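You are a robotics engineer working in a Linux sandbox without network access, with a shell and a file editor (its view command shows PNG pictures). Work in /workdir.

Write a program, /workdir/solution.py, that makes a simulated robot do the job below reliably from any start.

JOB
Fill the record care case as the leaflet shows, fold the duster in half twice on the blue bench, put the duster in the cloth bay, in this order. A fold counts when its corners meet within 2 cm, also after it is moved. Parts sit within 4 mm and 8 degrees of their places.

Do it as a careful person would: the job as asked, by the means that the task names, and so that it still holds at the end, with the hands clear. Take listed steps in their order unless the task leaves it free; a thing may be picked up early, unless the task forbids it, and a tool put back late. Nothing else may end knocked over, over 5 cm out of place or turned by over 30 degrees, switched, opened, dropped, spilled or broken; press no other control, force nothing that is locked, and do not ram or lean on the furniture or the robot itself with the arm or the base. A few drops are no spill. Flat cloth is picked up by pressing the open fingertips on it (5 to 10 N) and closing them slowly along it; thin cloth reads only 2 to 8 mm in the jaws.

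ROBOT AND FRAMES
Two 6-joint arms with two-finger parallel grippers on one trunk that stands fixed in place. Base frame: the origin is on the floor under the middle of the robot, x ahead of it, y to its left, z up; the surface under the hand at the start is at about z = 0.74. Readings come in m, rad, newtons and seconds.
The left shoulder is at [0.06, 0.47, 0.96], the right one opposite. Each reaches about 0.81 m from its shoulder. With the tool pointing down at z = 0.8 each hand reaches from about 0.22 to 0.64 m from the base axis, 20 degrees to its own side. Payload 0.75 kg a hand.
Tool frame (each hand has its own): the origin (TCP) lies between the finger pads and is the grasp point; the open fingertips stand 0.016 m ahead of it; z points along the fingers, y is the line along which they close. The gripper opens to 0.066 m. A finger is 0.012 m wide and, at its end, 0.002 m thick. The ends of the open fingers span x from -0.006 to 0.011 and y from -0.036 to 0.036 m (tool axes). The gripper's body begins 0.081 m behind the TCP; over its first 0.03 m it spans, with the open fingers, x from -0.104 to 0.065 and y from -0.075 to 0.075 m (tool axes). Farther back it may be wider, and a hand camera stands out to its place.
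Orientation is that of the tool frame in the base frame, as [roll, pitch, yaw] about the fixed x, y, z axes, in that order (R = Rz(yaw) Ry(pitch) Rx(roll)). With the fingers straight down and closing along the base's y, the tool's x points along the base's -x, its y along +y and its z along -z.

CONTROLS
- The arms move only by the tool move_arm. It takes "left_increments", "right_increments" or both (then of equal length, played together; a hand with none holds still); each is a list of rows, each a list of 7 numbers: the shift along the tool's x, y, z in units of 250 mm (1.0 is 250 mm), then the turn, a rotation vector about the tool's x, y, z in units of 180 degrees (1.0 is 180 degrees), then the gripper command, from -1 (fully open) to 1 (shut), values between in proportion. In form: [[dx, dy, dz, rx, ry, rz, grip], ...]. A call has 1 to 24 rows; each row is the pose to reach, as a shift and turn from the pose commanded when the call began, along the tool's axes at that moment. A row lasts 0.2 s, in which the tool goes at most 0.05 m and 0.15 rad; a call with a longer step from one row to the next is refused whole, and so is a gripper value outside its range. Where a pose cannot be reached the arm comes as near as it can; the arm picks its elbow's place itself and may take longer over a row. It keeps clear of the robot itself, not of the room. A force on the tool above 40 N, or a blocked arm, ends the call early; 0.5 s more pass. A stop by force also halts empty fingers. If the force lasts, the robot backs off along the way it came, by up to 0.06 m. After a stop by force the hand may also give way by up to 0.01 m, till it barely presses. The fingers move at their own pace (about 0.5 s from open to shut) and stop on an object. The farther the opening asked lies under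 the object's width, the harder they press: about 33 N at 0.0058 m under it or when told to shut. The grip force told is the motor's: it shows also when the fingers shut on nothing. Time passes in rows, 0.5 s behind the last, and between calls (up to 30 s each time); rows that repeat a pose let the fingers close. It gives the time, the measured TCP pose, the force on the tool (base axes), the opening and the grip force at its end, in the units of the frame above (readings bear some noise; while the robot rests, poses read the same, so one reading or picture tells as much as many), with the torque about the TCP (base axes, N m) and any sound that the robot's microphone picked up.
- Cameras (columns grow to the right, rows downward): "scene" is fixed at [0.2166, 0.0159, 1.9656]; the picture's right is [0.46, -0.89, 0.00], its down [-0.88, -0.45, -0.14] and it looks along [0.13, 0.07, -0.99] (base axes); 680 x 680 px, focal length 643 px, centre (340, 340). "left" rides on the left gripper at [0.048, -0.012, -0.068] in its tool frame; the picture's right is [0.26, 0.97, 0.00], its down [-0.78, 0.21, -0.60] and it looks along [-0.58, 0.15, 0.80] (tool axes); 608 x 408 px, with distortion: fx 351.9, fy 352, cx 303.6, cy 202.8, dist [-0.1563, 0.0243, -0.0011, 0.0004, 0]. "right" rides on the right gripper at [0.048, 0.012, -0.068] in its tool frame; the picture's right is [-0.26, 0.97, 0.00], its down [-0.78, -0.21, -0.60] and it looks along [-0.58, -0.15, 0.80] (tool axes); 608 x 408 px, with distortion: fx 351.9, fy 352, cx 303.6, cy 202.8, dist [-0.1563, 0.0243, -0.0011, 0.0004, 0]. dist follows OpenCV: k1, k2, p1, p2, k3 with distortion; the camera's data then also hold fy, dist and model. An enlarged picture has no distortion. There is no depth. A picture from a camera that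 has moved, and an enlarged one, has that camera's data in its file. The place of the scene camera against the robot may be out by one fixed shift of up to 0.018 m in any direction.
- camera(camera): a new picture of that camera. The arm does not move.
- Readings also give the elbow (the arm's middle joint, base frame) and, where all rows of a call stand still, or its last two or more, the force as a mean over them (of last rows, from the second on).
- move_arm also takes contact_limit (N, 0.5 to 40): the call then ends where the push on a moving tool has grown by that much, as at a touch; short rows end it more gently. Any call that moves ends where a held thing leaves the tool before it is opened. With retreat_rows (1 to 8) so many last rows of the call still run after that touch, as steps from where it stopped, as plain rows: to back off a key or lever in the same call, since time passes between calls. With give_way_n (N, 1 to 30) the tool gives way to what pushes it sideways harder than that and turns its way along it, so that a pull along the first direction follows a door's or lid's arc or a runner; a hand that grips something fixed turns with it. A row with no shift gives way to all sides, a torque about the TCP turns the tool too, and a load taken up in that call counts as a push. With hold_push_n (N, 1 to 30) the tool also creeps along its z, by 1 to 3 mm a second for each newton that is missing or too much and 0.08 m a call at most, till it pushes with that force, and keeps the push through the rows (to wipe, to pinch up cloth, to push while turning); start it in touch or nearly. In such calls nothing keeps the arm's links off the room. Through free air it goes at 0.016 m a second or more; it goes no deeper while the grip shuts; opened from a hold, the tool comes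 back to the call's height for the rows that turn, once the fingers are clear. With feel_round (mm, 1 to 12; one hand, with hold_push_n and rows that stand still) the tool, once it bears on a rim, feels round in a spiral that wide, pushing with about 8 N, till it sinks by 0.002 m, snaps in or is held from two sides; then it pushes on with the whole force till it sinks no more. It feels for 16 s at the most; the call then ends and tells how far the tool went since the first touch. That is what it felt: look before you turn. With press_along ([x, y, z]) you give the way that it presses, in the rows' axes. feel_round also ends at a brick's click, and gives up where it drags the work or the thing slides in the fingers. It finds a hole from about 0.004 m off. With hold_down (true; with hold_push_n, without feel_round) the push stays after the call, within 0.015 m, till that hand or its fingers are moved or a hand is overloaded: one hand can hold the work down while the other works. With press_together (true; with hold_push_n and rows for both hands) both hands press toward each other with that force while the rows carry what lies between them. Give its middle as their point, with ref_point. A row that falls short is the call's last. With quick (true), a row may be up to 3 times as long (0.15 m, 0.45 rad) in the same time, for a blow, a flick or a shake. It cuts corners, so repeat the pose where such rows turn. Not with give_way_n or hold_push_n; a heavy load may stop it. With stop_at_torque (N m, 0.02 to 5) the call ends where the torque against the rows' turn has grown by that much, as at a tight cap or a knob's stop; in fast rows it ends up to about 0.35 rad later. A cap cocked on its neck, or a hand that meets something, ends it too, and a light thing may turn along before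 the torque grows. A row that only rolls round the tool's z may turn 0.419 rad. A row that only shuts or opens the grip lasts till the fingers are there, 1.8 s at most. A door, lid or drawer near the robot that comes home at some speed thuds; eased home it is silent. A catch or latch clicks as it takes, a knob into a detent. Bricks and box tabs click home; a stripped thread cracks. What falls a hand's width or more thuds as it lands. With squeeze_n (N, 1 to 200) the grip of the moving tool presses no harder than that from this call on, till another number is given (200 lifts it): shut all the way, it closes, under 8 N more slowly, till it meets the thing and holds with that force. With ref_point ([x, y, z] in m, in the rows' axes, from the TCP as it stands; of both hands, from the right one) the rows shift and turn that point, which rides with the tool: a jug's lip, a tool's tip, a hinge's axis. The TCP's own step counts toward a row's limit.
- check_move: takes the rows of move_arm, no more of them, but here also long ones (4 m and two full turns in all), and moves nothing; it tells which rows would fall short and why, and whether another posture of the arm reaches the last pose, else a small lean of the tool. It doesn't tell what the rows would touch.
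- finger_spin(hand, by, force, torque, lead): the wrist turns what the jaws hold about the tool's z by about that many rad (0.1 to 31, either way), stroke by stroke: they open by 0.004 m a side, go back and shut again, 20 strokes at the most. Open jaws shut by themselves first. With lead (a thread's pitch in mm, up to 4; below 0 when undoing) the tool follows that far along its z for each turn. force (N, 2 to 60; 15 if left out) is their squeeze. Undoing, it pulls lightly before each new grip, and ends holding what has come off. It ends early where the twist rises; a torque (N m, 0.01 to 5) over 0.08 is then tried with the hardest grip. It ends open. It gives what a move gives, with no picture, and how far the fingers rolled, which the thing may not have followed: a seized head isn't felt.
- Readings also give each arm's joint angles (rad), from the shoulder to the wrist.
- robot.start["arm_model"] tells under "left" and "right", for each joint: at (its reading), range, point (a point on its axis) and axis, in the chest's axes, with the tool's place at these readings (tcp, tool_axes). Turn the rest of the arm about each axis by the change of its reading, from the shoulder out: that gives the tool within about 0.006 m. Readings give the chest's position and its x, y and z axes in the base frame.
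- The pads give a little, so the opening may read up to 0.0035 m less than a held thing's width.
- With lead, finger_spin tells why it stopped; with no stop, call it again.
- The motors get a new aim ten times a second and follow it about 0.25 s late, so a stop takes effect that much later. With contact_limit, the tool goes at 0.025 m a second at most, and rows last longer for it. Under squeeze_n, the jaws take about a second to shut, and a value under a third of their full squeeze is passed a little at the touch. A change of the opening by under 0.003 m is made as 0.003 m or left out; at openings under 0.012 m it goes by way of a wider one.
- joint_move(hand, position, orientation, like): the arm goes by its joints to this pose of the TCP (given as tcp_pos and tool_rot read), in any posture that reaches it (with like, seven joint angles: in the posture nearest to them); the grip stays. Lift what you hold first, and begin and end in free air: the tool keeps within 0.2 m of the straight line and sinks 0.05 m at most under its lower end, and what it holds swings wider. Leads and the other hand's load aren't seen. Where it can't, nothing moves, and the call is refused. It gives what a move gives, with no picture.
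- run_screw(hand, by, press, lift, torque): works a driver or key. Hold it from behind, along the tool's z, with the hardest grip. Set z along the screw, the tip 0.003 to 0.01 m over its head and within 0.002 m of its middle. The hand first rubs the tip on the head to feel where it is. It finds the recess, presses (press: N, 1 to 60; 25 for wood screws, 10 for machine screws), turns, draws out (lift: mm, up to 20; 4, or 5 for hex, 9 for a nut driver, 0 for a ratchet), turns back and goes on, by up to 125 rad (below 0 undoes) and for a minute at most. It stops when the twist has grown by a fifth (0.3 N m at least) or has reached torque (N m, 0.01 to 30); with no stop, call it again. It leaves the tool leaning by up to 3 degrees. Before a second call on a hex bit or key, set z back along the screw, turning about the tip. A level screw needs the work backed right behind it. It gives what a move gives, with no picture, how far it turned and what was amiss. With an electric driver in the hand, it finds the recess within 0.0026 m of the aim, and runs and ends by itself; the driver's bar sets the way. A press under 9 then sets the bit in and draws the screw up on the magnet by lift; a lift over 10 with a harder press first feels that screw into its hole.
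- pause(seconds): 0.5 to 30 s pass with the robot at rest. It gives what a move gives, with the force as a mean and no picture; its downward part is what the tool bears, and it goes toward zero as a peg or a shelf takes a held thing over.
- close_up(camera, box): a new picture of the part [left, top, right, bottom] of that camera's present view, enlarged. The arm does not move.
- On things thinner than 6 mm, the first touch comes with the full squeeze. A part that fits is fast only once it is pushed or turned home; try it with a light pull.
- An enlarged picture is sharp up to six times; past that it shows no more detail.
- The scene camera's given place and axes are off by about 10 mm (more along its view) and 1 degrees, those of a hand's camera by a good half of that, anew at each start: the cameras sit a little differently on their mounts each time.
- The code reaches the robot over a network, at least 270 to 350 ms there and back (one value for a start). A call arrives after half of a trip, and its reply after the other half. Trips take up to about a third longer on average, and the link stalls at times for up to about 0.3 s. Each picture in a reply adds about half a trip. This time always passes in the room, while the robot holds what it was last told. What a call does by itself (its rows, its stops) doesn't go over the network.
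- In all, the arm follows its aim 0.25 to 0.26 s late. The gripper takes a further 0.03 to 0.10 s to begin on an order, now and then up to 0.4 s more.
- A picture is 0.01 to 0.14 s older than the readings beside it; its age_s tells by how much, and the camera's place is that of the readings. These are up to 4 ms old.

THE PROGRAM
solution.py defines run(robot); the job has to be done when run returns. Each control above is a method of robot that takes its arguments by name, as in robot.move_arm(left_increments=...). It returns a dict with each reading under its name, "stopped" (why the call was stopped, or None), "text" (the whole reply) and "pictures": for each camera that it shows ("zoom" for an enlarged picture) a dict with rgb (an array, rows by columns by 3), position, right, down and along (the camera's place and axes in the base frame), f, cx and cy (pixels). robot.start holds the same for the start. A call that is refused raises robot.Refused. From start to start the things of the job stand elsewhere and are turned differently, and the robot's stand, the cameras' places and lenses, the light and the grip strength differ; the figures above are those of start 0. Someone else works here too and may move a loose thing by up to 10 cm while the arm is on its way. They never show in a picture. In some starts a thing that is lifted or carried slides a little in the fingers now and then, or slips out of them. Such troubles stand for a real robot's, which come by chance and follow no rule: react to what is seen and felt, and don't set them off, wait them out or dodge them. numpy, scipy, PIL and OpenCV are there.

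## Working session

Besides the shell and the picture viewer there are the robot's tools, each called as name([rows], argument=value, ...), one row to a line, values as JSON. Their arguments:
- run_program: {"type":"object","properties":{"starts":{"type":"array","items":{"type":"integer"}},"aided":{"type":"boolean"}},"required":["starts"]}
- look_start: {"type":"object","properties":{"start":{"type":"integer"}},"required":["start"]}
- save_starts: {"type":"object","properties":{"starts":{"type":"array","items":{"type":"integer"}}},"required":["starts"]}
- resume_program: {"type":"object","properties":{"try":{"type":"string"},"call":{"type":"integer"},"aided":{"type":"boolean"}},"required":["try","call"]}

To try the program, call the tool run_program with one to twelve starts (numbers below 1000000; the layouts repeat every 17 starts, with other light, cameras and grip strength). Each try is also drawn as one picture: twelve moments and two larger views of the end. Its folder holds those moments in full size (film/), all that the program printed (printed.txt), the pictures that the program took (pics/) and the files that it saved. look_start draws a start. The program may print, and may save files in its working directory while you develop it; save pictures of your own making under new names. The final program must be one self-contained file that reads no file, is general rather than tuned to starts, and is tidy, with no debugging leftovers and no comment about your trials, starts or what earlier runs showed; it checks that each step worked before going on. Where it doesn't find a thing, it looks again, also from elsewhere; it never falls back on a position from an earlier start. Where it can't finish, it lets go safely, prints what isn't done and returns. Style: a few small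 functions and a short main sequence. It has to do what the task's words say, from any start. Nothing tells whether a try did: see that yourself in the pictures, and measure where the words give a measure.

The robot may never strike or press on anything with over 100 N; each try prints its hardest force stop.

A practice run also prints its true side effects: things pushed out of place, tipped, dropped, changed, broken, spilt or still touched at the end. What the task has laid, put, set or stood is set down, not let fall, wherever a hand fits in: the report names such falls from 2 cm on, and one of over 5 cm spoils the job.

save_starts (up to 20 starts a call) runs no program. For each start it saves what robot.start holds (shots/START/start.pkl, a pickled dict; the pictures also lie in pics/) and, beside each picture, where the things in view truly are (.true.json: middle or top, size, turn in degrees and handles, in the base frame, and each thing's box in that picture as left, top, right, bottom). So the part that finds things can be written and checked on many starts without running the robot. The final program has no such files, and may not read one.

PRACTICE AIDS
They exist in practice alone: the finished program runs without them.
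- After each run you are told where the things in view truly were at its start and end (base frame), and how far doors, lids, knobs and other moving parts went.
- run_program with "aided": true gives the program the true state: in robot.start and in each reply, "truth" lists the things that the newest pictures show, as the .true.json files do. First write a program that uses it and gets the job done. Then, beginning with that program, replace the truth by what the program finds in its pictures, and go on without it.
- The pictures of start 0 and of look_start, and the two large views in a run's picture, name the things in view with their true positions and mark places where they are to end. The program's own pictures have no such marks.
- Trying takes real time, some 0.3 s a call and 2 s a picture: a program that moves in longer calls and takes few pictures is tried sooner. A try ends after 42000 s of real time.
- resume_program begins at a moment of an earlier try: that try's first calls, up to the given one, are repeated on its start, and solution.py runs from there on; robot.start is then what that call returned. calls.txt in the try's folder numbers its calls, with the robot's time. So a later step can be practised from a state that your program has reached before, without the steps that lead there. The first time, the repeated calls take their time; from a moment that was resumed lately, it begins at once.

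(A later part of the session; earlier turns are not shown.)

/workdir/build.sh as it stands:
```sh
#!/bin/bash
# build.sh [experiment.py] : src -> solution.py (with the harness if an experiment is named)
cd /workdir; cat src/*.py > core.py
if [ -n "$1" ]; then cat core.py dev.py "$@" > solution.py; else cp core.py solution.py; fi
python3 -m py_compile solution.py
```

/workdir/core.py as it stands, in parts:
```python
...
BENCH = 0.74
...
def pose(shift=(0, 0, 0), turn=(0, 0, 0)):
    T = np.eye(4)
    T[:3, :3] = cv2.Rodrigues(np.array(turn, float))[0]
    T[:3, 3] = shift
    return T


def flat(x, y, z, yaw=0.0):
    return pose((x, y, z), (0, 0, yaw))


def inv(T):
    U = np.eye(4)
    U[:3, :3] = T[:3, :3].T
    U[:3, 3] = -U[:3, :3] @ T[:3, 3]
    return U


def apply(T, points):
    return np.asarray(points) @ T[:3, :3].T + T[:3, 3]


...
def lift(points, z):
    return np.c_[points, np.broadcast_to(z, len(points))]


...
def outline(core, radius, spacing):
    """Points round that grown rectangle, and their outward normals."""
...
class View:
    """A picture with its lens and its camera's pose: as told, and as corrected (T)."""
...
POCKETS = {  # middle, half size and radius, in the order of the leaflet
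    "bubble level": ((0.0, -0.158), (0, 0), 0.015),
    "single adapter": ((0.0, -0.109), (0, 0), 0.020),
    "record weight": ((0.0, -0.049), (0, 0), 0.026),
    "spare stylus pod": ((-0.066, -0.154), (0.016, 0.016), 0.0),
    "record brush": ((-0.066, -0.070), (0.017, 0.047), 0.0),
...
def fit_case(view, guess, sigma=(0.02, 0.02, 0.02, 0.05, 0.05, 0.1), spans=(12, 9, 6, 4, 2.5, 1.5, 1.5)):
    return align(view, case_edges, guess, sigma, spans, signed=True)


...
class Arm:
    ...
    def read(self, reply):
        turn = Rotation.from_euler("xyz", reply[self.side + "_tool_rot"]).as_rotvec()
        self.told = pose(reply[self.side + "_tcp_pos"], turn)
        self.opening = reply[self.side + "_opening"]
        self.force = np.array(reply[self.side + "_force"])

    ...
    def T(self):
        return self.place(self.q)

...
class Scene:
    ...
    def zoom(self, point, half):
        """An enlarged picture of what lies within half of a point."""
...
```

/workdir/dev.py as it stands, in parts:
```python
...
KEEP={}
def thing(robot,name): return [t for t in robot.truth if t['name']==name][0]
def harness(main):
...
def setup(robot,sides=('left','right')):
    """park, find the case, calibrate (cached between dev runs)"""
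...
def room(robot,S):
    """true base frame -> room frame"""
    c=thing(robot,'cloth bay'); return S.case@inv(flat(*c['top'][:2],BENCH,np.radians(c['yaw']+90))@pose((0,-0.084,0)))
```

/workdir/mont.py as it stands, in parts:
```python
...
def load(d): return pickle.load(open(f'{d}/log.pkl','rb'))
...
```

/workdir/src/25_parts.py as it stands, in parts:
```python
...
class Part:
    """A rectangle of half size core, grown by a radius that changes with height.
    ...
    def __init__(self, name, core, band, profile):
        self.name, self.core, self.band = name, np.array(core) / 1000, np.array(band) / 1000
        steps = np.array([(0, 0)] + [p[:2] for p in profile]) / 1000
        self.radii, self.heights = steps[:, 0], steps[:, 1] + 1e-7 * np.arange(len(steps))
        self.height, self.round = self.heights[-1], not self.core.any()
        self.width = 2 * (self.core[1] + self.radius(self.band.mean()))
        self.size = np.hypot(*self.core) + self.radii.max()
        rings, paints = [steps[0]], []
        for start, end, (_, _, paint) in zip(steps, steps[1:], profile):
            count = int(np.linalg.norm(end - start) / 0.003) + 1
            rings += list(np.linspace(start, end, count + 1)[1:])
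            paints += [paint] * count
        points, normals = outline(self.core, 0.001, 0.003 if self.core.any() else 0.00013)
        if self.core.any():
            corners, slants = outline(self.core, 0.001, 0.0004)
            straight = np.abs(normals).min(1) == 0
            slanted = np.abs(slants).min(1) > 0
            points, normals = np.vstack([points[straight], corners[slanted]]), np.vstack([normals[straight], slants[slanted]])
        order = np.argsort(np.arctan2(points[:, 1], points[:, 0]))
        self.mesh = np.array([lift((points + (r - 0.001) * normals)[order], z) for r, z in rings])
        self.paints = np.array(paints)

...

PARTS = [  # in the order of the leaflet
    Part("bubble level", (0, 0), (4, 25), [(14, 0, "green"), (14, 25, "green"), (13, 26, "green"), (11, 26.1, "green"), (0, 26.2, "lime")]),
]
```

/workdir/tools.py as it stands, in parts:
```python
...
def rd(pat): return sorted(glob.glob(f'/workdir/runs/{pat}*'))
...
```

```bash
cd /workdir && cat src/30_arm.py src/35_scene.py
```

```text
# ---------------------------------------------------------------- the arms

UPPER, FORE, HAND, CRANK = np.hypot(0.05955, 0.3), 0.3, 0.1997, np.arctan2(0.05955, 0.3)
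OPEN = 0.066
SAFE = BENCH + 0.16
MOUNTS = {"left": pose((0.0476, -0.0125, -0.0677), (-0.5435, -0.4178, 1.2642)),
          "right": pose((0.0475, 0.0125, -0.0668), (-0.4484, -0.5820, 1.7592))}
ERROR_SIGMA = np.repeat([0.015, 0.05, 0.02, 0.02, 0.004, 0.007], 3)


def forward(q):
    """Tool pose from the shoulder for six joint angles."""
    upper = pose(turn=(0, 0, q[0])) @ pose(turn=(0, q[1] + CRANK, 0)) @ pose((0, 0, UPPER), (0, q[2] - CRANK, 0))
    return upper @ pose((0, 0, FORE), (0, 0, q[3])) @ pose(turn=(0, q[4], 0)) @ pose((0, 0, HAND), (0, 0, q[5]))


def backward(T):
    """Joint angles for a tool pose from the shoulder; the elbow is straight where it is out of reach."""
    wrist = T[:3, 3] - HAND * T[:3, 2]
    bend = np.arccos(np.clip((wrist @ wrist - UPPER ** 2 - FORE ** 2) / (2 * UPPER * FORE), -1, 1))
    waist = np.arctan2(wrist[1], wrist[0])
    lean = np.arctan2(np.hypot(*wrist[:2]), wrist[2]) - np.arctan2(FORE * np.sin(bend), UPPER + FORE * np.cos(bend))
    M = (pose(turn=(0, 0, waist)) @ pose(turn=(0, lean + bend, 0))).T @ T
    return np.array([waist, lean - CRANK, bend + CRANK, np.arctan2(M[1, 2], M[0, 2]),
                     np.arccos(np.clip(M[2, 2], -1, 1)), np.arctan2(M[2, 1], -M[2, 0])])


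def friction_lead(q, direction):
    """How far the joints' aim has to lie from q to hold them there (direction 0) or to move them on (+-1)."""
    reach = np.hypot(*forward(q)[:2, 3])
    sag = np.array([0, 2 + 47 * reach, 5, 0, 0, 0])
    band = np.array([3, 11 + 21 * reach, 7.5, 1.5, 4.5, 2.5])
    return (band * direction - sag) / 1000


def finger_corners(opening, side):
    """Corners of the wedge that holds one finger, in the tool frame."""
    tip = grid((-0.006, 0.011), (0, 0.003), (0.016,))
    root = grid((-0.028, 0.032), (0, 0.028), (-0.045, -0.066))
    return (np.vstack([tip, root]) + (0, opening / 2, 0)) * (1, side, 1)


class Arm:
    """One arm, moved and read in the room frame."""

    def __init__(self, robot, side):
        self.robot, self.side = robot, side
        self.shoulder = pose(np.add(robot.start["arm_model"][side]["point"][1], robot.start["chest position"]))
        self.errors = np.zeros(18)  # joint offsets, then shift and turn of the arm's foot and of its camera
        self.trim = np.zeros(6)
        self.grip = OPEN
        self.read(robot.start)
        self.aim = self.told

    def read(self, reply):
        turn = Rotation.from_euler("xyz", reply[self.side + "_tool_rot"]).as_rotvec()
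        self.told = pose(reply[self.side + "_tcp_pos"], turn)
        self.opening = reply[self.side + "_opening"]
        self.force = np.array(reply[self.side + "_force"])

    @property
    def q(self):
        return backward(inv(self.shoulder) @ self.told)

    @property
    def T(self):
        return self.place(self.q)

    def place(self, q):
        return self.shoulder @ pose(self.errors[6:9], self.errors[9:12]) @ forward(q + self.errors[:6])

    def joints(self, T):
        return backward(inv(self.shoulder @ pose(self.errors[6:9], self.errors[9:12])) @ T) - self.errors[:6]

    def reaches(self, T):
        q = self.joints(T)
        return abs(q[0]) < 1.5 and q[1] > -0.6 and 0.55 < q[2] < 2.65 and abs(q[3]) < 1.7 and 0.3 < q[4] < 2.1 and abs(q[5]) < 2.9

    def eye(self, told):
        """True pose of the hand camera from the pose told with a picture."""
        mount = MOUNTS[self.side]
        q = backward(inv(self.shoulder) @ told @ inv(mount))
        return self.place(q) @ pose(self.errors[12:15], self.errors[15:]) @ mount

    def look(self):
        view = View(self.robot.camera(camera=self.side)["pictures"][self.side])
        self.told = view.told @ inv(MOUNTS[self.side])
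        view.T = self.eye(view.told)
        for side in (-1, 1):
            corners = finger_corners(self.opening, side)
            share = np.linspace(0, 1, 8)[:, None, None, None]
            points = (corners[:4, None] * (1 - share) + corners[None, 4:8] * share).reshape(-1, 3)
            pixels = view.project(apply(self.T, points)).astype(np.int32)
            cv2.fillConvexPoly(view.hidden, cv2.convexHull(pixels), 1)
        return view

    def jump(self, T):
        """Go through free air by the robot's own planning, which also sets the aim anew."""
        self.aim = self.shoulder @ forward(self.joints(T))
        angles = Rotation.from_matrix(self.aim[:3, :3]).as_euler("xyz")
        self.read(self.robot.joint_move(hand=self.side, position=self.aim[:3, 3].tolist(), orientation=angles.tolist()))

    def row(self, aim):
        return [*(twist(inv(self.aim) @ aim) / np.repeat([0.25, np.pi], 3)).tolist(), float(1 - 2 * self.grip / OPEN)]

    def leads(self, path, rest):
        """Joint aims that lead each joint along a path against its friction; at rest the lead is taken off."""
        aims = [q + friction_lead(q, np.clip((q - before) / 0.0012, -1, 1)) for before, q in zip([self.q] + path, path)]
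        return aims + [aims[-1]] * 2 + [path[-1] + friction_lead(path[-1], 0)] if rest else aims

    def follow(self, path, rest=True):
        return play({self: self.leads(path, rest)})

    def move(self, *goals, step=0.03, rest=True):
        """Go straight from pose to pose."""
        path, last = [], self.T
        for goal in goals:
            gap = twist(inv(last) @ goal)
            count = int(max(np.linalg.norm(gap[:3]) / step, np.linalg.norm(gap[3:]) / 0.11)) + 1
            path += [self.joints(blend(last, goal, (k + 1) / count)) for k in range(count)]
            last = goal
        return self.follow(path, rest)

    def swing(self, goal):
        """Go to a pose high above the bench by turning all joints evenly."""
        start, end = self.q, self.joints(goal)
        count = int(np.abs((end - start) / (0.07, 0.1, 0.13, 0.12, 0.12, 0.12)).max()) + 1
        return self.follow([start + (end - start) * (k + 1) / count for k in range(count)])

    def stay(self, grips, **options):
        """Keep the aim while the jaws go through these openings."""
        self.grip = grips[-1]
        rows = [[0.0] * 6 + [float(1 - 2 * grip / OPEN)] for grip in grips]
        self.read(self.robot.move_arm(**{self.side + "_increments": rows}, **options))

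    def parking(self):
        out = np.sign(self.shoulder[1, 3])
        return tool(self.shoulder[:3, 3] + (0.2, 0.24 * out, 0.04), 0.6 * out)


def play(aims, **options):
    """Play each arm's list of joint aims as rows, all in step; tells whether all rows were run."""
    rows = {arm: [arm.aim] for arm in aims}
    for angles in zip(*aims.values()):
        legs = {arm: (rows[arm][-1], arm.shoulder @ forward(q + arm.trim)) for arm, q in zip(aims, angles)}
        steps = np.array([twist(inv(start) @ end) for start, end in legs.values()]).reshape(-1, 2, 3)
        count = int((np.linalg.norm(steps, axis=-1) / (0.047, 0.14)).max()) + 1
        for arm, leg in legs.items():
            rows[arm] += [blend(*leg, (k + 1) / count) for k in range(count)]
    for first in range(1, len(rows[arm]), 24):
        batch = {arm: poses[first:first + 24] for arm, poses in rows.items()}
        reply = arm.robot.move_arm(**{arm.side + "_increments": [arm.row(T) for T in batch[arm]] for arm in batch}, **options)
        short = bool(reply["stopped"]) or "out of reach" in reply["text"]
        for arm in batch:
            arm.read(reply)
            arm.aim = arm.told if short else batch[arm][-1]
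        if short:
            return False
    return True


def viewpoints(arm, case, count):
    """Poses from which the hand camera sees the case, as unlike in their joint angles as can be."""
    mount, options = MOUNTS[arm.side][:3, 3], []
    middle, sight = apply(case, (0, -0.07, FOAM)), unit(np.array([-0.42, mount[1], 0.9]))
    for yaw, tilt, roll in product(np.radians(np.arange(-120, 121, 10)), np.arange(-0.45, 0.7, 0.18), (-0.35, 0, 0.35)):
        turned = tool((0, 0, 0), yaw, tilt) @ pose(turn=roll * sight)
        for distance in np.arange(0.22, 0.8, 0.06):
            T = pose(middle - apply(turned, mount + distance * sight)) @ turned
            if 0.25 < T[0, 3] < middle[0] + 0.1 and SAFE < T[2, 3] < SAFE + 0.2 and arm.reaches(T):
                options.append((distance + 0.1 * abs(tilt + 0.2), T))
    if len(options) < count:
        raise Unfinished("the %s hand has no view of the case" % arm.side)
    options.sort(key=lambda option: option[0])
    poses = [T for cost, T in options if cost < options[0][0] + 0.18]
    angles, chosen = np.array([arm.joints(T) for T in poses]) * (2, 3, 2, 1.5, 1.5, 0.6), [0]
    while len(chosen) < count:
        chosen.append(np.linalg.norm(angles[:, None] - angles[chosen], axis=-1).min(1).argmax())
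    order = [chosen.pop(0)]
    while chosen:
        order.append(chosen.pop(np.linalg.norm(angles[chosen] - angles[order[-1]], axis=1).argmin()))
    return [poses[k] for k in order]


def solve_errors(arm, case, sightings):
    """Set the arm's errors to those that best explain how its camera saw the case."""
    def misfit(errors):
        arm.errors = errors
        gaps = [root @ twist(inv(arm.eye(told) @ seen) @ case) for told, seen, root in sightings]
        return np.r_[np.ravel(gaps), errors / ERROR_SIGMA]

    arm.errors = least_squares(misfit, arm.errors, loss="soft_l1", f_scale=3, x_scale=ERROR_SIGMA, max_nfev=12).x


def sight_case(view, guess):
    """The case as the camera sees it, with the weight of that sighting; None if it is not found."""
    seen, share, information = fit_case(view, guess)
    if share < 0.7:
        return None
    spread = np.linalg.inv(information + np.eye(6)) + np.diag(np.repeat([1.5e-4, 4e-4], 3) ** 2)
    return view.told, inv(view.T) @ seen, np.linalg.cholesky(np.linalg.inv(spread)).T


def calibrate(arm, case, count=8):
    """Find the arm's errors from pictures of the case."""
    views, sightings = [], []
    for T in viewpoints(arm, case, count):
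        arm.swing(T)
        views.append(arm.look())
        guess = case if len(sightings) > 2 else match_case(views[-1], case[:2, 3], 0.09, heading(case) + np.arange(-0.2, 0.21, 0.05))
        sightings += filter(None, [sight_case(views[-1], guess)])
        if sightings:
            solve_errors(arm, case, sightings)
    for view in views:
        view.T = arm.eye(view.told)
    sightings = list(filter(None, [sight_case(view, case) for view in views]))
    if len(sightings) < 5:
        raise Unfinished("the %s hand's camera did not find the case" % arm.side)
    solve_errors(arm, case, sightings)


class Scene:
    """The fixed camera, levelled on the case."""

    def __init__(self, robot):
        self.robot = robot
        self.whole = View(robot.camera(camera="scene")["pictures"]["scene"])
        guess = match_case(self.whole, (0.45, -0.1), 0.45, np.radians(np.arange(-180, 180, 4)))
        view = self.zoom(guess[:3, 3], 0.23)
        seen, share, _ = fit_case(view, guess, sigma=(0.02, 0.02, 0.02, 0.02, 0.02, 0.1))
        if share < 0.6:
            raise Unfinished("the case was not found")
        self.case = flat(seen[0, 3], seen[1, 3], BENCH, heading(seen))
        self.whole.T = self.case @ inv(seen) @ view.T

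    def zoom(self, point, half):
        """An enlarged picture of what lies within half of a point."""
        size = np.array(self.whole.rgb.shape[1::-1])
        reach = min(half * self.whole.focal[0] / np.linalg.norm(point - self.whole.T[:3, 3]), size.min() / 2)
        middle = np.clip(self.whole.project(np.asarray(point)), reach, size - reach)
        box = np.r_[middle - reach, middle + reach].round().astype(int).tolist()
        view = View(self.robot.close_up(camera="scene", box=box)["pictures"]["zoom"])
        view.T = self.whole.T
        return view
```

```bash
cd /workdir && cat dev.py cl.py e11.py tools.py show.py
```

```text
# ======== development harness (not part of the final program)
import pickle, time, traceback, sys
LOG=[]; NOTE=open('notes.txt','w')
np.set_printoptions(precision=4,suppress=True,linewidth=200)
CLOCK=[0.0,0]
def note(*a): print('[%d %.0f]'%(CLOCK[1],CLOCK[0]),*a,file=NOTE,flush=True)
class Spy:
    def __init__(s,robot): s._r=robot; s.start=robot.start; s.Refused=robot.Refused; s.truth=robot.start.get('truth')
    def __getattr__(s,name):
        f=getattr(s._r,name)
        def call(**kw):
            r=f(**kw); CLOCK[1]+=1; CLOCK[0]=r.get('clock',CLOCK[0]); s.last=r
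            if r.get('truth'): s.truth=list({t['name']:t for t in (s.truth or [])+r['truth']}.values())
            LOG.append(dict(n=CLOCK[1],call=name,kw=kw,r={k:v for k,v in r.items() if k!='pictures'}))
            extra=[l for l in r['text'].split('\n') if not l.startswith(('clock','left_','right_','chest','taken')) and 'joints allow' not in l and 'times; it' not in l]
            if r['stopped'] or extra: note('REPLY',name,r['stopped'],extra)
            return r
        return call
VIEWS=[]
_vi=View.__init__
def _vinit(s,pic): _vi(s,pic); s.n=CLOCK[1]; VIEWS.append(s); s.meta={k:v for k,v in pic.items() if k!='rgb'}
View.__init__=_vinit
KEEP={}
def thing(robot,name): return [t for t in robot.truth if t['name']==name][0]
def harness(main):
    def run(robot):
        t0=time.process_time(); spy=Spy(robot)
        try: main(spy)
        except Exception: note(traceback.format_exc()); print(traceback.format_exc()[-600:])
        finally:
            note('cpu',time.process_time()-t0)
            pickle.dump(dict(log=LOG,keep=KEEP,start={k:v for k,v in robot.start.items() if k!='pictures'},views=[dict(n=v.n,T=v.T,meta=v.meta,hidden=np.packbits(v.hidden)) for v in VIEWS]),open('log.pkl','wb'))
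    return run
import os, hashlib
def setup(robot,sides=('left','right')):
    """park, find the case, calibrate (cached between dev runs)"""
    arms={s:Arm(robot,s) for s in ('left','right')}
    for a in arms.values(): a.jump(a.parking())
    S=Scene(robot); KEEP['case']=S.case; note('case',S.case[:3,3],heading(S.case))
    key=hashlib.md5(repr((robot.start['right_tcp_pos'],robot.start['left_tcp_pos'],robot.start['pictures']['scene']['f'])).encode()).hexdigest()[:8]
    for s in sides:
        a=arms[s]; f='/workdir/cache/%s_%s.pkl'%(key,s)
        if os.path.exists(f):
            e,c=pickle.load(open(f,'rb')); a.errors=e
            D=twist(inv(a.shoulder)@S.case@inv(c)@a.shoulder@pose(e[6:9],e[9:12])); a.errors[6:12]=D
        else:
            calibrate(a,S.case); a.swing(a.parking())
            try: pickle.dump((a.errors,S.case),open(f,'wb'))
            except Exception as ex: note('no cache',ex)
        note(s,np.degrees(a.errors[:6]),a.errors[6:9]*1000,np.degrees(a.errors[9:12]),a.errors[12:15]*1000,np.degrees(a.errors[15:])); KEEP[s]=a.errors
    return S,arms['left'],arms['right']
def room(robot,S):
    """true base frame -> room frame"""
    c=thing(robot,'cloth bay'); return S.case@inv(flat(*c['top'][:2],BENCH,np.radians(c['yaw']+90))@pose((0,-0.084,0)))
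def truth_corners(robot,S): return apply(room(robot,S),np.array(thing(robot,'duster')['own_corners']))
def corners(robot,S,half=0.27,at=(0.07,0.34,0)):
    v=S.zoom(apply(S.case,at),half); t=thing(robot,'duster'); c=truth_corners(robot,S)
    d=np.linalg.norm(c[:,None]-c,axis=-1)*1000
    note('corners',(c*1000).round().astype(int).tolist(),'AB AC AD BC BD CD',d[np.triu_indices(4,1)].round(),'top',t['top_z'],t['lies_open']); return c
TIP=np.array([0.0025,0,0.016])
def tip(a): return apply(a.T,TIP)
def state(a,s=''): note(a.side[0],s,'tip',(tip(a)*1000).round(1),'F',a.force,'open',a.opening)
def ang(u): return np.arctan2(u[1],u[0])
def reaching(a,p,yaw):
    for t in np.arange(0,1.0,0.01):
        T=tool((0,0,0),yaw,t); T[:3,3]=p-apply(T,TIP)+(0,0,0.0085*np.sin(t))
        q=a.joints(T)
        if q[2]>0.62 and q[1]<1.17: return T
    raise Unfinished('reach %s %s'%(a.side,p))
def up(p,z): return np.r_[p[:2],BENCH+z]
def carry(plan,step=0.015):
    """plan: {arm:[(x,y,z,yaw),...]}"""
    keys={a:np.vstack([np.r_[tip(a),k[0][3]]]+list(k)) for a,k in plan.items()}
    for a,k in keys.items(): k[0,3]=k[0,3]+(ang(np.cross(a.T[:3,1],(0,0,1)))-k[0,3]+np.pi)%(2*np.pi)-np.pi
    legs=np.max([np.linalg.norm(np.diff(k,axis=0)*(1,1,1,0.15),axis=1) for k in keys.values()],axis=0); s=np.r_[0,np.cumsum(legs)]
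    t=np.linspace(0,s[-1],int(s[-1]/step)+2)[1:]
    paths={a:[a.joints(reaching(a,w[:3],w[3])) for w in np.array([np.interp(t,s,c) for c in k.T]).T] for a,k in keys.items()}
    ok=play({a:a.leads(p,True) for a,p in paths.items()})
    for a in plan: note(a.side[0],'carry',ok,'err',((tip(a)-keys[a][-1,:3])*1000).round(1),'open',a.opening,'q',np.degrees(a.q).round())
def key(p,z,yaw): return np.r_[p[:2],BENCH+z,yaw]
def park(*arms):
    carry({a:[key(tip(a),0.14,ang(np.cross(a.T[:3,1],(0,0,1))))] for a in arms},0.03) if 0 else None
    for a in arms:
        y=ang(np.cross(a.T[:3,1],(0,0,1))); p=tip(a); r=unit(np.r_[p[:2]-a.shoulder[:2,3],0])
        a.move(reaching(a,up(p,0.05),y),reaching(a,up(p-0.03*r,0.17),y)); a.swing(a.parking())

def press(a,p,yaw,opening,push):
    T=reaching(a,up(p,0),yaw); r=np.linalg.norm(p[:2]-a.shoulder[:2,3]); z=BENCH+0.0
    a.grip=opening; a.swing(reaching(a,up(p,0.12),yaw)); a.move(reaching(a,up(p,0.03),yaw),raised(T,0.012))
    path=[a.joints(raised(T,h)) for h in (0.009,0.006,0.003,0.001,0.0)]; aims=a.leads(path,False)
    aims+=[aims[-1]+np.array([0,push*r/150*k,0,0,0,0]) for k in (0.5,1,1,1)]
    play({a:aims}); note(a.side[0],'off',((a.T-T)[:3,3]*1000).round(1),'rot',np.degrees(twist(inv(T)@a.T)[3:]).round(1),a.force); return T
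def closeup(a,box=(184,123,424,283)):
    z=View(a.robot.close_up(camera=a.side,box=list(box))['pictures']['zoom']); z.T=a.eye(z.told); return z

def pinch(a,p,yaw,opening=0.036,push=6,look=False,n=9,inward=None):
    T=press(a,p,yaw,opening,push); base=backward(inv(a.shoulder)@a.aim); q0=a.joints(T)
    if look: closeup(a)
    gs=np.linspace(opening,0,n+1)[1:].tolist()+[0]
    aims=[base+(0 if inward is None else a.joints(pose(inward*(opening-g)/2)@T)-q0) for g in gs]
    for k in range(3):
        rows=[]
        for q,g in zip(aims,gs): a.grip=g; rows.append(a.row(a.shoulder@forward(q)))
        r=a.robot.move_arm(**{a.side+'_increments':rows}); a.read(r); a.aim=a.told if r['stopped'] else a.shoulder@forward(aims[-1])
        if not r['stopped']: break
        i=min(int(np.searchsorted(-np.array(gs),-a.opening)),len(gs)-1); gs,aims=gs[i:],aims[i:]
    state(a,'shut'); T[:2,3]=a.T[:2,3]
    a.move(raised(T,0.012),step=0.004); state(a,'lifted')
    if look: closeup(a)
def yaw_of(a): return ang(np.cross(a.T[:3,1],(0,0,1)))
def slide(a,p,yaw,goal,turn,push=3,opening=0.066):
    T=press(a,p,yaw,opening,push); n=int(max(np.linalg.norm(goal[:2]-p[:2])/0.008,abs(turn)/0.05))+1
    path=[a.joints(reaching(a,up(p+(goal-p)*k/n,0),yaw+turn*k/n)) for k in range(1,n+1)]; aims=[]
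    for q0,q in zip([a.joints(T)]+path,path):
        d=np.clip((q-q0)/0.0012,-1,1); d[1]=1; aims.append(q+friction_lead(q,d)+np.array([0,push*np.hypot(*forward(q)[:2,3])/150,0,0,0,0]))
    play({a:aims+aims[-1:]}); state(a,'slid'); note('short',(tip(a)-goal)*1000,np.degrees(yaw_of(a)-yaw-turn)); a.move(raised(a.T,0.03),step=0.005)
def frame(c):
    A,B,C,D=c; u=unit((C-B+D-A)*(1,1,0)); return u,np.cross((0,0,1),u)
def letgo(*arms,opening=0.03):
    for g in (0.006,0.012,0.02,opening):
        for a in arms: a.grip=g
        play({a:[backward(inv(a.shoulder)@a.aim)] for a in arms})
def variant(n):
    f='/workdir/cache/variant'; k=int(open(f).read()) if os.path.exists(f) else 0; open(f,'w').write(str(k+1)); note('VARIANT',k%n); return k%n
def main(robot):
    S,L,R=setup(robot); c=corners(robot,S); u,v=frame(c); O=c.mean(0); y0=S.case[1,3]+0.185; x0=S.case[0,3]-0.13
    goal=np.array([x0+0.165,y0+0.03+0.145,O[2]]); turn=-ang(u); p=O-0.09*v
    slide(L,p,ang(u),goal-0.09*np.array([0,1,0]),turn); park(L)
    A,B,C,D=c=corners(robot,S); u,v=frame(c)
    pinch(R,(B+C)/2+0.012*v,ang(v)-0.2,0.03,look=True); A,B,C,D=c=truth_corners(robot,S); u,v=frame(c)
    pinch(L,(A+D)/2-0.012*v,ang(-v),0.03,look=True); corners(robot,S)
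    pr,pl=tip(R),tip(L); w=np.linalg.norm(pr-pl)+0.003; note('w',w)
    def both(x,z,y=y0+0.04): return np.array([x,y+w,BENCH+z,-np.pi/2]),np.array([x,y,BENCH+z,1.4])
    def go(*ks): carry({L:[k[0] for k in ks],R:[k[1] for k in ks]})
    go(both(pr[0],0.16)); corners(robot,S); closeup(L,(4,0,604,402))
    go(both(x0+0.19,0.16),both(x0+0.15,0.125),both(x0+0.03,0.025),both(x0+0.015,0.004)); corners(robot,S)
    letgo(L,R); park(L,R); A,B,C,D=c=corners(robot,S)
    u=np.array([1.,0,0]); v=unit((A+D-B-C)*(1,1,0)); u=np.cross(v,(0,0,1)); p=c.mean(0)-0.07*u
    pinch(L,p,ang(u),0.04,push=8,look=True); p=tip(L)
    carry({L:[key(p,0.17,ang(u))]}); corners(robot,S); closeup(L,(4,0,604,402))
    carry({L:[key(p-0.03*v,0.14,ang(u)),key(p-0.135*v,0.03,ang(u)),key(p-0.15*v,0.006,ang(u))]}); letgo(L); park(L); corners(robot,S)
run=harness(main)
import pickle,glob,json,cv2,numpy as np,os
from mont import mont
from core import *
np.set_printoptions(precision=4,suppress=True,linewidth=200)
def rd(pat): return sorted(glob.glob(f'/workdir/runs/{pat}*'))
_L={}
def load(d):
    if d not in _L: _L[d]=pickle.load(open(f'{d}/log.pkl','rb'))
    return _L[d]
_M={}
def view(d,n):
    D=load(d); v=[v for v in D['views'] if v['n']==n][0]
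    if d not in _M:
        fs=[f for f in sorted(glob.glob(f'{d}/pics/*.json')) if not f.endswith('true.json') and not os.path.basename(f).startswith('000')]
        fs.sort(key=lambda f:int(os.path.basename(f).split('_')[0])); _M[d]=[(f,json.load(open(f))) for f in fs]
    f=_M[d][[l['n'] for l in D['log'] if l['call'] in ('camera','close_up')].index(n)][0]
    V=View(dict(v['meta'],rgb=cv2.imread(f[:-5]+'.png')[...,::-1].copy())); V.T=v['T']; V.n=n; V.file=f
    V.hidden=np.unpackbits(v['hidden'])[:V.hidden.size].reshape(V.hidden.shape); return V
def dots(im,px,col=(0,255,0),r=10):
    for p in px: cv2.circle(im,tuple(np.clip(np.round(p*16),-1e5,1e5).astype(int).tolist()),r,col,-1,cv2.LINE_AA,4)
    return im
def overlay(v,edges,T,im=None,col=(0,255,0),r=10):
    im=np.ascontiguousarray(v.rgb.copy()) if im is None else im
    cs,_=cv2.findContours(v.hidden,0,1); cv2.drawContours(im,cs,-1,(255,0,0),1)
    return dots(im,edge_pixels(v,edges,T)[1],col,r)
import sys
from tools import *
d=rd(sys.argv[1])[0]; D=load(d); ims=[];lab=[]
vs=D['views'][int(sys.argv[2]):] if ',' not in sys.argv[2] else [v for v in D['views'] if v['n'] in eval(sys.argv[2])]
for v in vs:
    V=view(d,v['n']); im=V.rgb
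    im=cv2.resize(im,(408,408),interpolation=cv2.INTER_AREA) if im.shape[0]>500 else im[::-1,::-1][:,100:508]
    ims.append(im);lab.append(v['n'])
mont(ims,int(sys.argv[3]) if len(sys.argv)>3 else 4,'v/a.png',labels=lab,scale=float(sys.argv[4]) if len(sys.argv)>4 else 0.8)
```

View /workdir/start0/pics/000_scene.png

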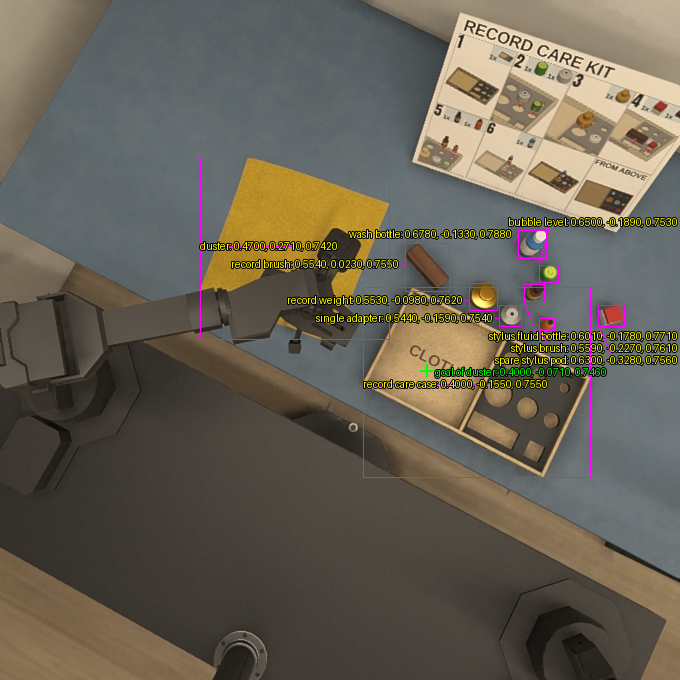

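```bash
cd /workdir && cat mont.py && python3 -c "
import json
d=json.load(open('shots/0/pics/000_scene.true.json'))
for t in d['things']: print(t)
" ; ls shots/0 shots/0/pics
```

```text
import pickle,sys,numpy as np,cv2
def load(d): return pickle.load(open(f'{d}/log.pkl','rb'))
def mont(ims,cols,out,scale=1,labels=None):
    h=max(i.shape[0] for i in ims); w=max(i.shape[1] for i in ims)
    rows=-(-len(ims)//cols); M=np.zeros((rows*h,cols*w,3),np.uint8)
    for k,i in enumerate(ims):
        i=np.ascontiguousarray(i.copy())
        if i.ndim==2: i=np.dstack([i]*3)
        cv2.putText(i,str(labels[k] if labels else k),(5,22),0,0.7,(255,0,255),2)
        M[k//cols*h:k//cols*h+i.shape[0],k%cols*w:k%cols*w+i.shape[1]]=i
    if scale!=1: M=cv2.resize(M,None,fx=scale,fy=scale,interpolation=cv2.INTER_AREA if scale<1 else cv2.INTER_CUBIC)
    cv2.imwrite(out,M[...,::-1])
{'name': 'wash bottle', 'centre': [0.678, -0.133, 0.788], 'size': [0.034, 0.034, 0.096], 'yaw': -106.0, 'tilt': 0, 'foot_top_z': [0.74, 0.836], 'box': [518, 230, 546, 258]}
{'name': 'stylus fluid bottle', 'centre': [0.601, -0.178, 0.771], 'size': [0.024, 0.024, 0.062], 'yaw': -86.0, 'tilt': 0, 'foot_top_z': [0.74, 0.802], 'box': [524, 284, 544, 301]}
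{'name': 'stylus brush', 'centre': [0.559, -0.227, 0.761], 'size': [0.018, 0.018, 0.043], 'yaw': -109.0, 'tilt': 0, 'foot_top_z': [0.74, 0.783], 'box': [539, 318, 554, 330]}
{'name': 'record weight', 'centre': [0.553, -0.098, 0.762], 'size': [0.05, 0.05, 0.044], 'yaw': -86.0, 'tilt': 0, 'foot_top_z': [0.74, 0.784], 'box': [469, 283, 497, 310]}
{'name': 'single adapter', 'centre': [0.544, -0.159, 0.754], 'size': [0.038, 0.038, 0.028], 'yaw': -90.0, 'tilt': 0, 'foot_top_z': [0.74, 0.768], 'box': [499, 305, 521, 326]}
{'name': 'bubble level', 'centre': [0.65, -0.189, 0.753], 'size': [0.028, 0.028, 0.026], 'yaw': -57.0, 'tilt': 0, 'foot_top_z': [0.74, 0.766], 'box': [539, 265, 558, 282]}
{'name': 'record brush', 'centre': [0.554, 0.023, 0.755], 'size': [0.092, 0.032, 0.03], 'yaw': -112.0, 'tilt': 0, 'foot_top_z': [0.74, 0.77], 'box': [405, 243, 449, 291]}
{'name': 'spare stylus pod', 'centre': [0.63, -0.328, 0.756], 'size': [0.03, 0.03, 0.032], 'yaw': -48.0, 'tilt': 0, 'foot_top_z': [0.74, 0.772], 'box': [598, 305, 624, 326]}
{'name': 'duster', 'centre': [0.47, 0.271, 0.742], 'corners': [[0.301, 0.39, 0.741], [0.341, 0.115, 0.741], [0.637, 0.146, 0.741], [0.594, 0.438, 0.741]], 'top_z': 0.759, 'own_corners': [[0.301, 0.39, 0.741], [0.341, 0.115, 0.741], [0.637, 0.146, 0.741], [0.594, 0.438, 0.741]], 'lies_open': 0.98, 'box': [200, 157, 389, 339]}
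{'name': 'blue bench', 'top': [0.625, 0.1, 0.74], 'size': [1.46, 0.71], 'yaw': -90.0}
{'name': 'cloth bay', 'top': [0.4, -0.071, 0.746], 'size': [0.188, 0.191], 'yaw': -90.0}
{'name': 'record care case', 'centre': [0.4, -0.155, 0.755], 'size': [0.37, 0.205, 0.03], 'yaw': -90.0, 'tilt': 0, 'foot_top_z': [0.74, 0.77], 'box': [363, 287, 590, 477]}
shots/0:
pics
start.pkl

shots/0/pics:
000_left.json
000_left.png
000_left.true.json
000_right.json
000_right.png
000_right.true.json
000_scene.json
000_scene.png
000_scene.true.json
```

```bash
cd /workdir && python3 - <<'E'
s=open('src/25_parts.py').read()
s=s[:s.index('PARTS = [')]+'''PARTS = [  # in the order of the leaflet
    Part("bubble level", (0, 0), (4, 25), [
        (14, 0, "green"), (14, 25, "green"), (13, 26, "green"), (11, 26.1, "green"), (0, 26.2, "lime")]),
    Part("single adapter", (0, 0), (4, 20), [
        (19, 0, "steel"), (19, 20.3, "steel"), (11, 27.6, "bevel"), (3.6, 27.6, "satin"), (0, 27.6, "black")]),
    Part("record weight", (0, 0), (35, 43), [
        (24.9, 0, "bronze"), (24.9, 20.4, "bronze"), (23.6, 21.6, "gold"), (11, 24.2, "gold"), (11, 35.3, "bronze"),
        (13.2, 35.3, "bronze"), (14, 36.1, "bronze"), (14, 42.8, "bronze"), (12.8, 44, "gold"), (0, 44, "gold")]),
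    Part("spare stylus pod", (13.5, 13.5), (4, 30), [
        (0.7, 0, "white"), (1.5, 0.8, "white"), (1.5, 19.8, "white"), (1.2, 20.6, "red"), (1.2, 30.9, "red"),
        (0.3, 31.8, "red"), (-13.5, 31.8, "red")]),
    Part("record brush", (42, 12), (10, 26), [
        (3.4, 0, "velvet"), (4.2, 0.8, "velvet"), (4.2, 5.5, "velvet"), (3, 7.5, "velvet"), (4, 10.3, "wood"),
        (4, 25.6, "wood"), (2.9, 28.5, "wood"), (0, 29.6, "wood"), (-12, 29.6, "wood")]),
    Part("stylus fluid bottle", (0, 0), (4, 36), [
        (12, 0, "amber"), (12, 15.4, "amber"), (12, 34, "yellow"), (12, 36.1, "amber"), (7.9, 44.8, "amber"),
        (7.9, 61.1, "black"), (7.1, 61.9, "black"), (0, 61.9, "black")]),
    Part("stylus brush", (0, 0), (4, 30), [
        (9, 0, "orange"), (9, 29.6, "orange"), (6, 35.6, "orange"), (5, 35.6, "orange"), (5, 41.7, "black"),
        (4.3, 42.4, "black"), (0, 42.4, "black")]),
    Part("wash bottle", (0, 0), (4, 65), [
        (17, 0, "blue"), (17, 18.7, "blue"), (17, 55.7, "white"), (17, 65.3, "blue"), (9.5, 74.5, "blue"),
        (8.5, 79.4, "blue"), (9.6, 79.4, "white"), (9.6, 94.8, "white"), (8.6, 95.8, "white"), (0, 95.8, "white")]),
]
'''
# mesh: rings inside the core shrink it
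old=s[s.index('        points, normals = outline(self.core, 0.001, 0.003 if'):s.index('        self.paints = np.array(paints)')]
new='''        sides, across = outline(self.core, 0, 0.003)
        corners, slants = outline(self.core, 1e-6, 1e-6 * (0.13 if self.round else 0.4)) if 0 else (None, None)
'''
new='''        turns = (np.arange(48 if self.round else 16) + 0.5) * np.pi / (24 if self.round else 8)
        slants = np.c_[np.cos(turns), np.sin(turns)]
        sides, across = outline(self.core, 0, 0.003)
        points, normals = np.vstack([sides, np.sign(slants) * self.core]), np.vstack([across, slants])
        order = np.argsort(np.arctan2(*(points + 0.001 * normals).T[::-1]))
        self.mesh = np.array([lift((np.clip(points, -self.core - r, self.core + r) if r < 0 else points + r * normals)[order], z)
                              for r, z in rings])
'''
s=s.replace(old,new)
open('src/25_parts.py','w').write(s)
E
./build.sh
cat > t8.py <<'E'
from tools import *
def startview(n):
    st=pickle.load(open(f'shots/{n}/start.pkl','rb')); V=View(st['pictures']['scene']); tr=json.load(open(f'shots/{n}/pics/000_scene.true.json'))['things']
    c=[t for t in tr if t['name']=='cloth bay'][0]; case=flat(*c['top'][:2],BENCH,np.radians(c['yaw']+90))@pose((0,-0.084,0))
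    seen,share,_=fit_case(V,case,sigma=(0.02,0.02,0.02,0.02,0.02,0.1),spans=(12,9,6,4,2.5,1.5,1.5)); V.T=case@inv(seen)@V.T
    P={t['name']:flat(*t['centre'][:2],BENCH,np.radians(t['yaw'])) for t in tr if t['name'] in POCKETS}
    return V,case,P,share
if __name__=='__main__':
    d=rd('011_start7')[0]; D=load(d); print([(v['n'],round(v['meta']['f'])) for v in D['views']]); print(D['keep'].keys())
    for n in range(17):
        V,case,P,share=startview(n); print(n,round(share,2),V.rgb[250:330,300:600].reshape(-1,3).mean(0))
E
python3 t8.py
```

```text
[(3, 480), (4, 1649), (9, 352), (10, 2027), (14, 352), (15, 1945), (19, 352), (20, 1945), (24, 352), (25, 1614), (29, 352), (30, 1506), (34, 352), (35, 1510), (39, 352), (40, 1265), (44, 352), (45, 1194), (49, 352), (50, 1196), (54, 352), (55, 1840), (59, 352), (60, 1741), (64, 352), (65, 721), (69, 352), (70, 668), (74, 352), (75, 664), (79, 352), (80, 1054), (84, 352), (85, 981), (89, 352), (90, 980), (94, 352), (95, 1444), (99, 352), (100, 1351), (104, 352), (105, 1355), (109, 352), (110, 690), (114, 352), (115, 635), (117, 2655), (118, 2612)]
dict_keys(['case', 'left', 'right', 'parts', 'shots'])
0 0.89 [105.5977 101.5064  88.3489]
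1 0.93 [96.2705 97.373  93.5748]
2 0.8 [118.8748 100.189   84.6453]
3 0.66 [96.4056 83.9125 72.7683]
4 0.82 [105.9814  94.7595  83.084 ]
5 0.91 [126.9549 108.331   85.8714]
6 0.16 [109.1573  97.9742  81.6778]
7 0.24 [141.5408 126.4731  99.891 ]
8 0.9 [106.1305  97.2211  87.6988]
9 0.31 [94.2457 95.4783 93.518 ]
10 0.3 [93.2112 88.2145 82.519 ]
11 0.67 [117.4372 108.7692  93.0613]
12 0.48 [91.994  89.7541 87.2607]
13 0.29 [105.8253 113.1555 124.2547]
14 0.48 [91.6098 86.1209 80.2433]
15 0.74 [132.0935 119.1895  99.7178]
16 0.08 [96.5275 90.1388 84.8316]
```

```bash
cd /workdir && cat > e12.py <<'E'
def main(robot):
    S,L,R=setup(robot,()); W=room(robot,S)
    S.zoom(apply(S.case,(0.2,0.0,0)),0.3)
    KEEP['parts']={}
    for p in PARTS:
        t=thing(robot,p.name); T=W@flat(*t['centre'][:2],BENCH,np.radians(t['yaw'])); v=S.zoom(apply(T,(0,0,p.height/2)),0.1); KEEP['parts'][p.name]=(T,v.n)
    S.zoom(apply(S.case,(0.07,0.4,0)),0.27); KEEP['truth']=robot.truth; KEEP['room']=W; KEEP['whole']=S.whole.T
run=harness(main)
E
./build.sh e12.py
```

```text
(no output)
```

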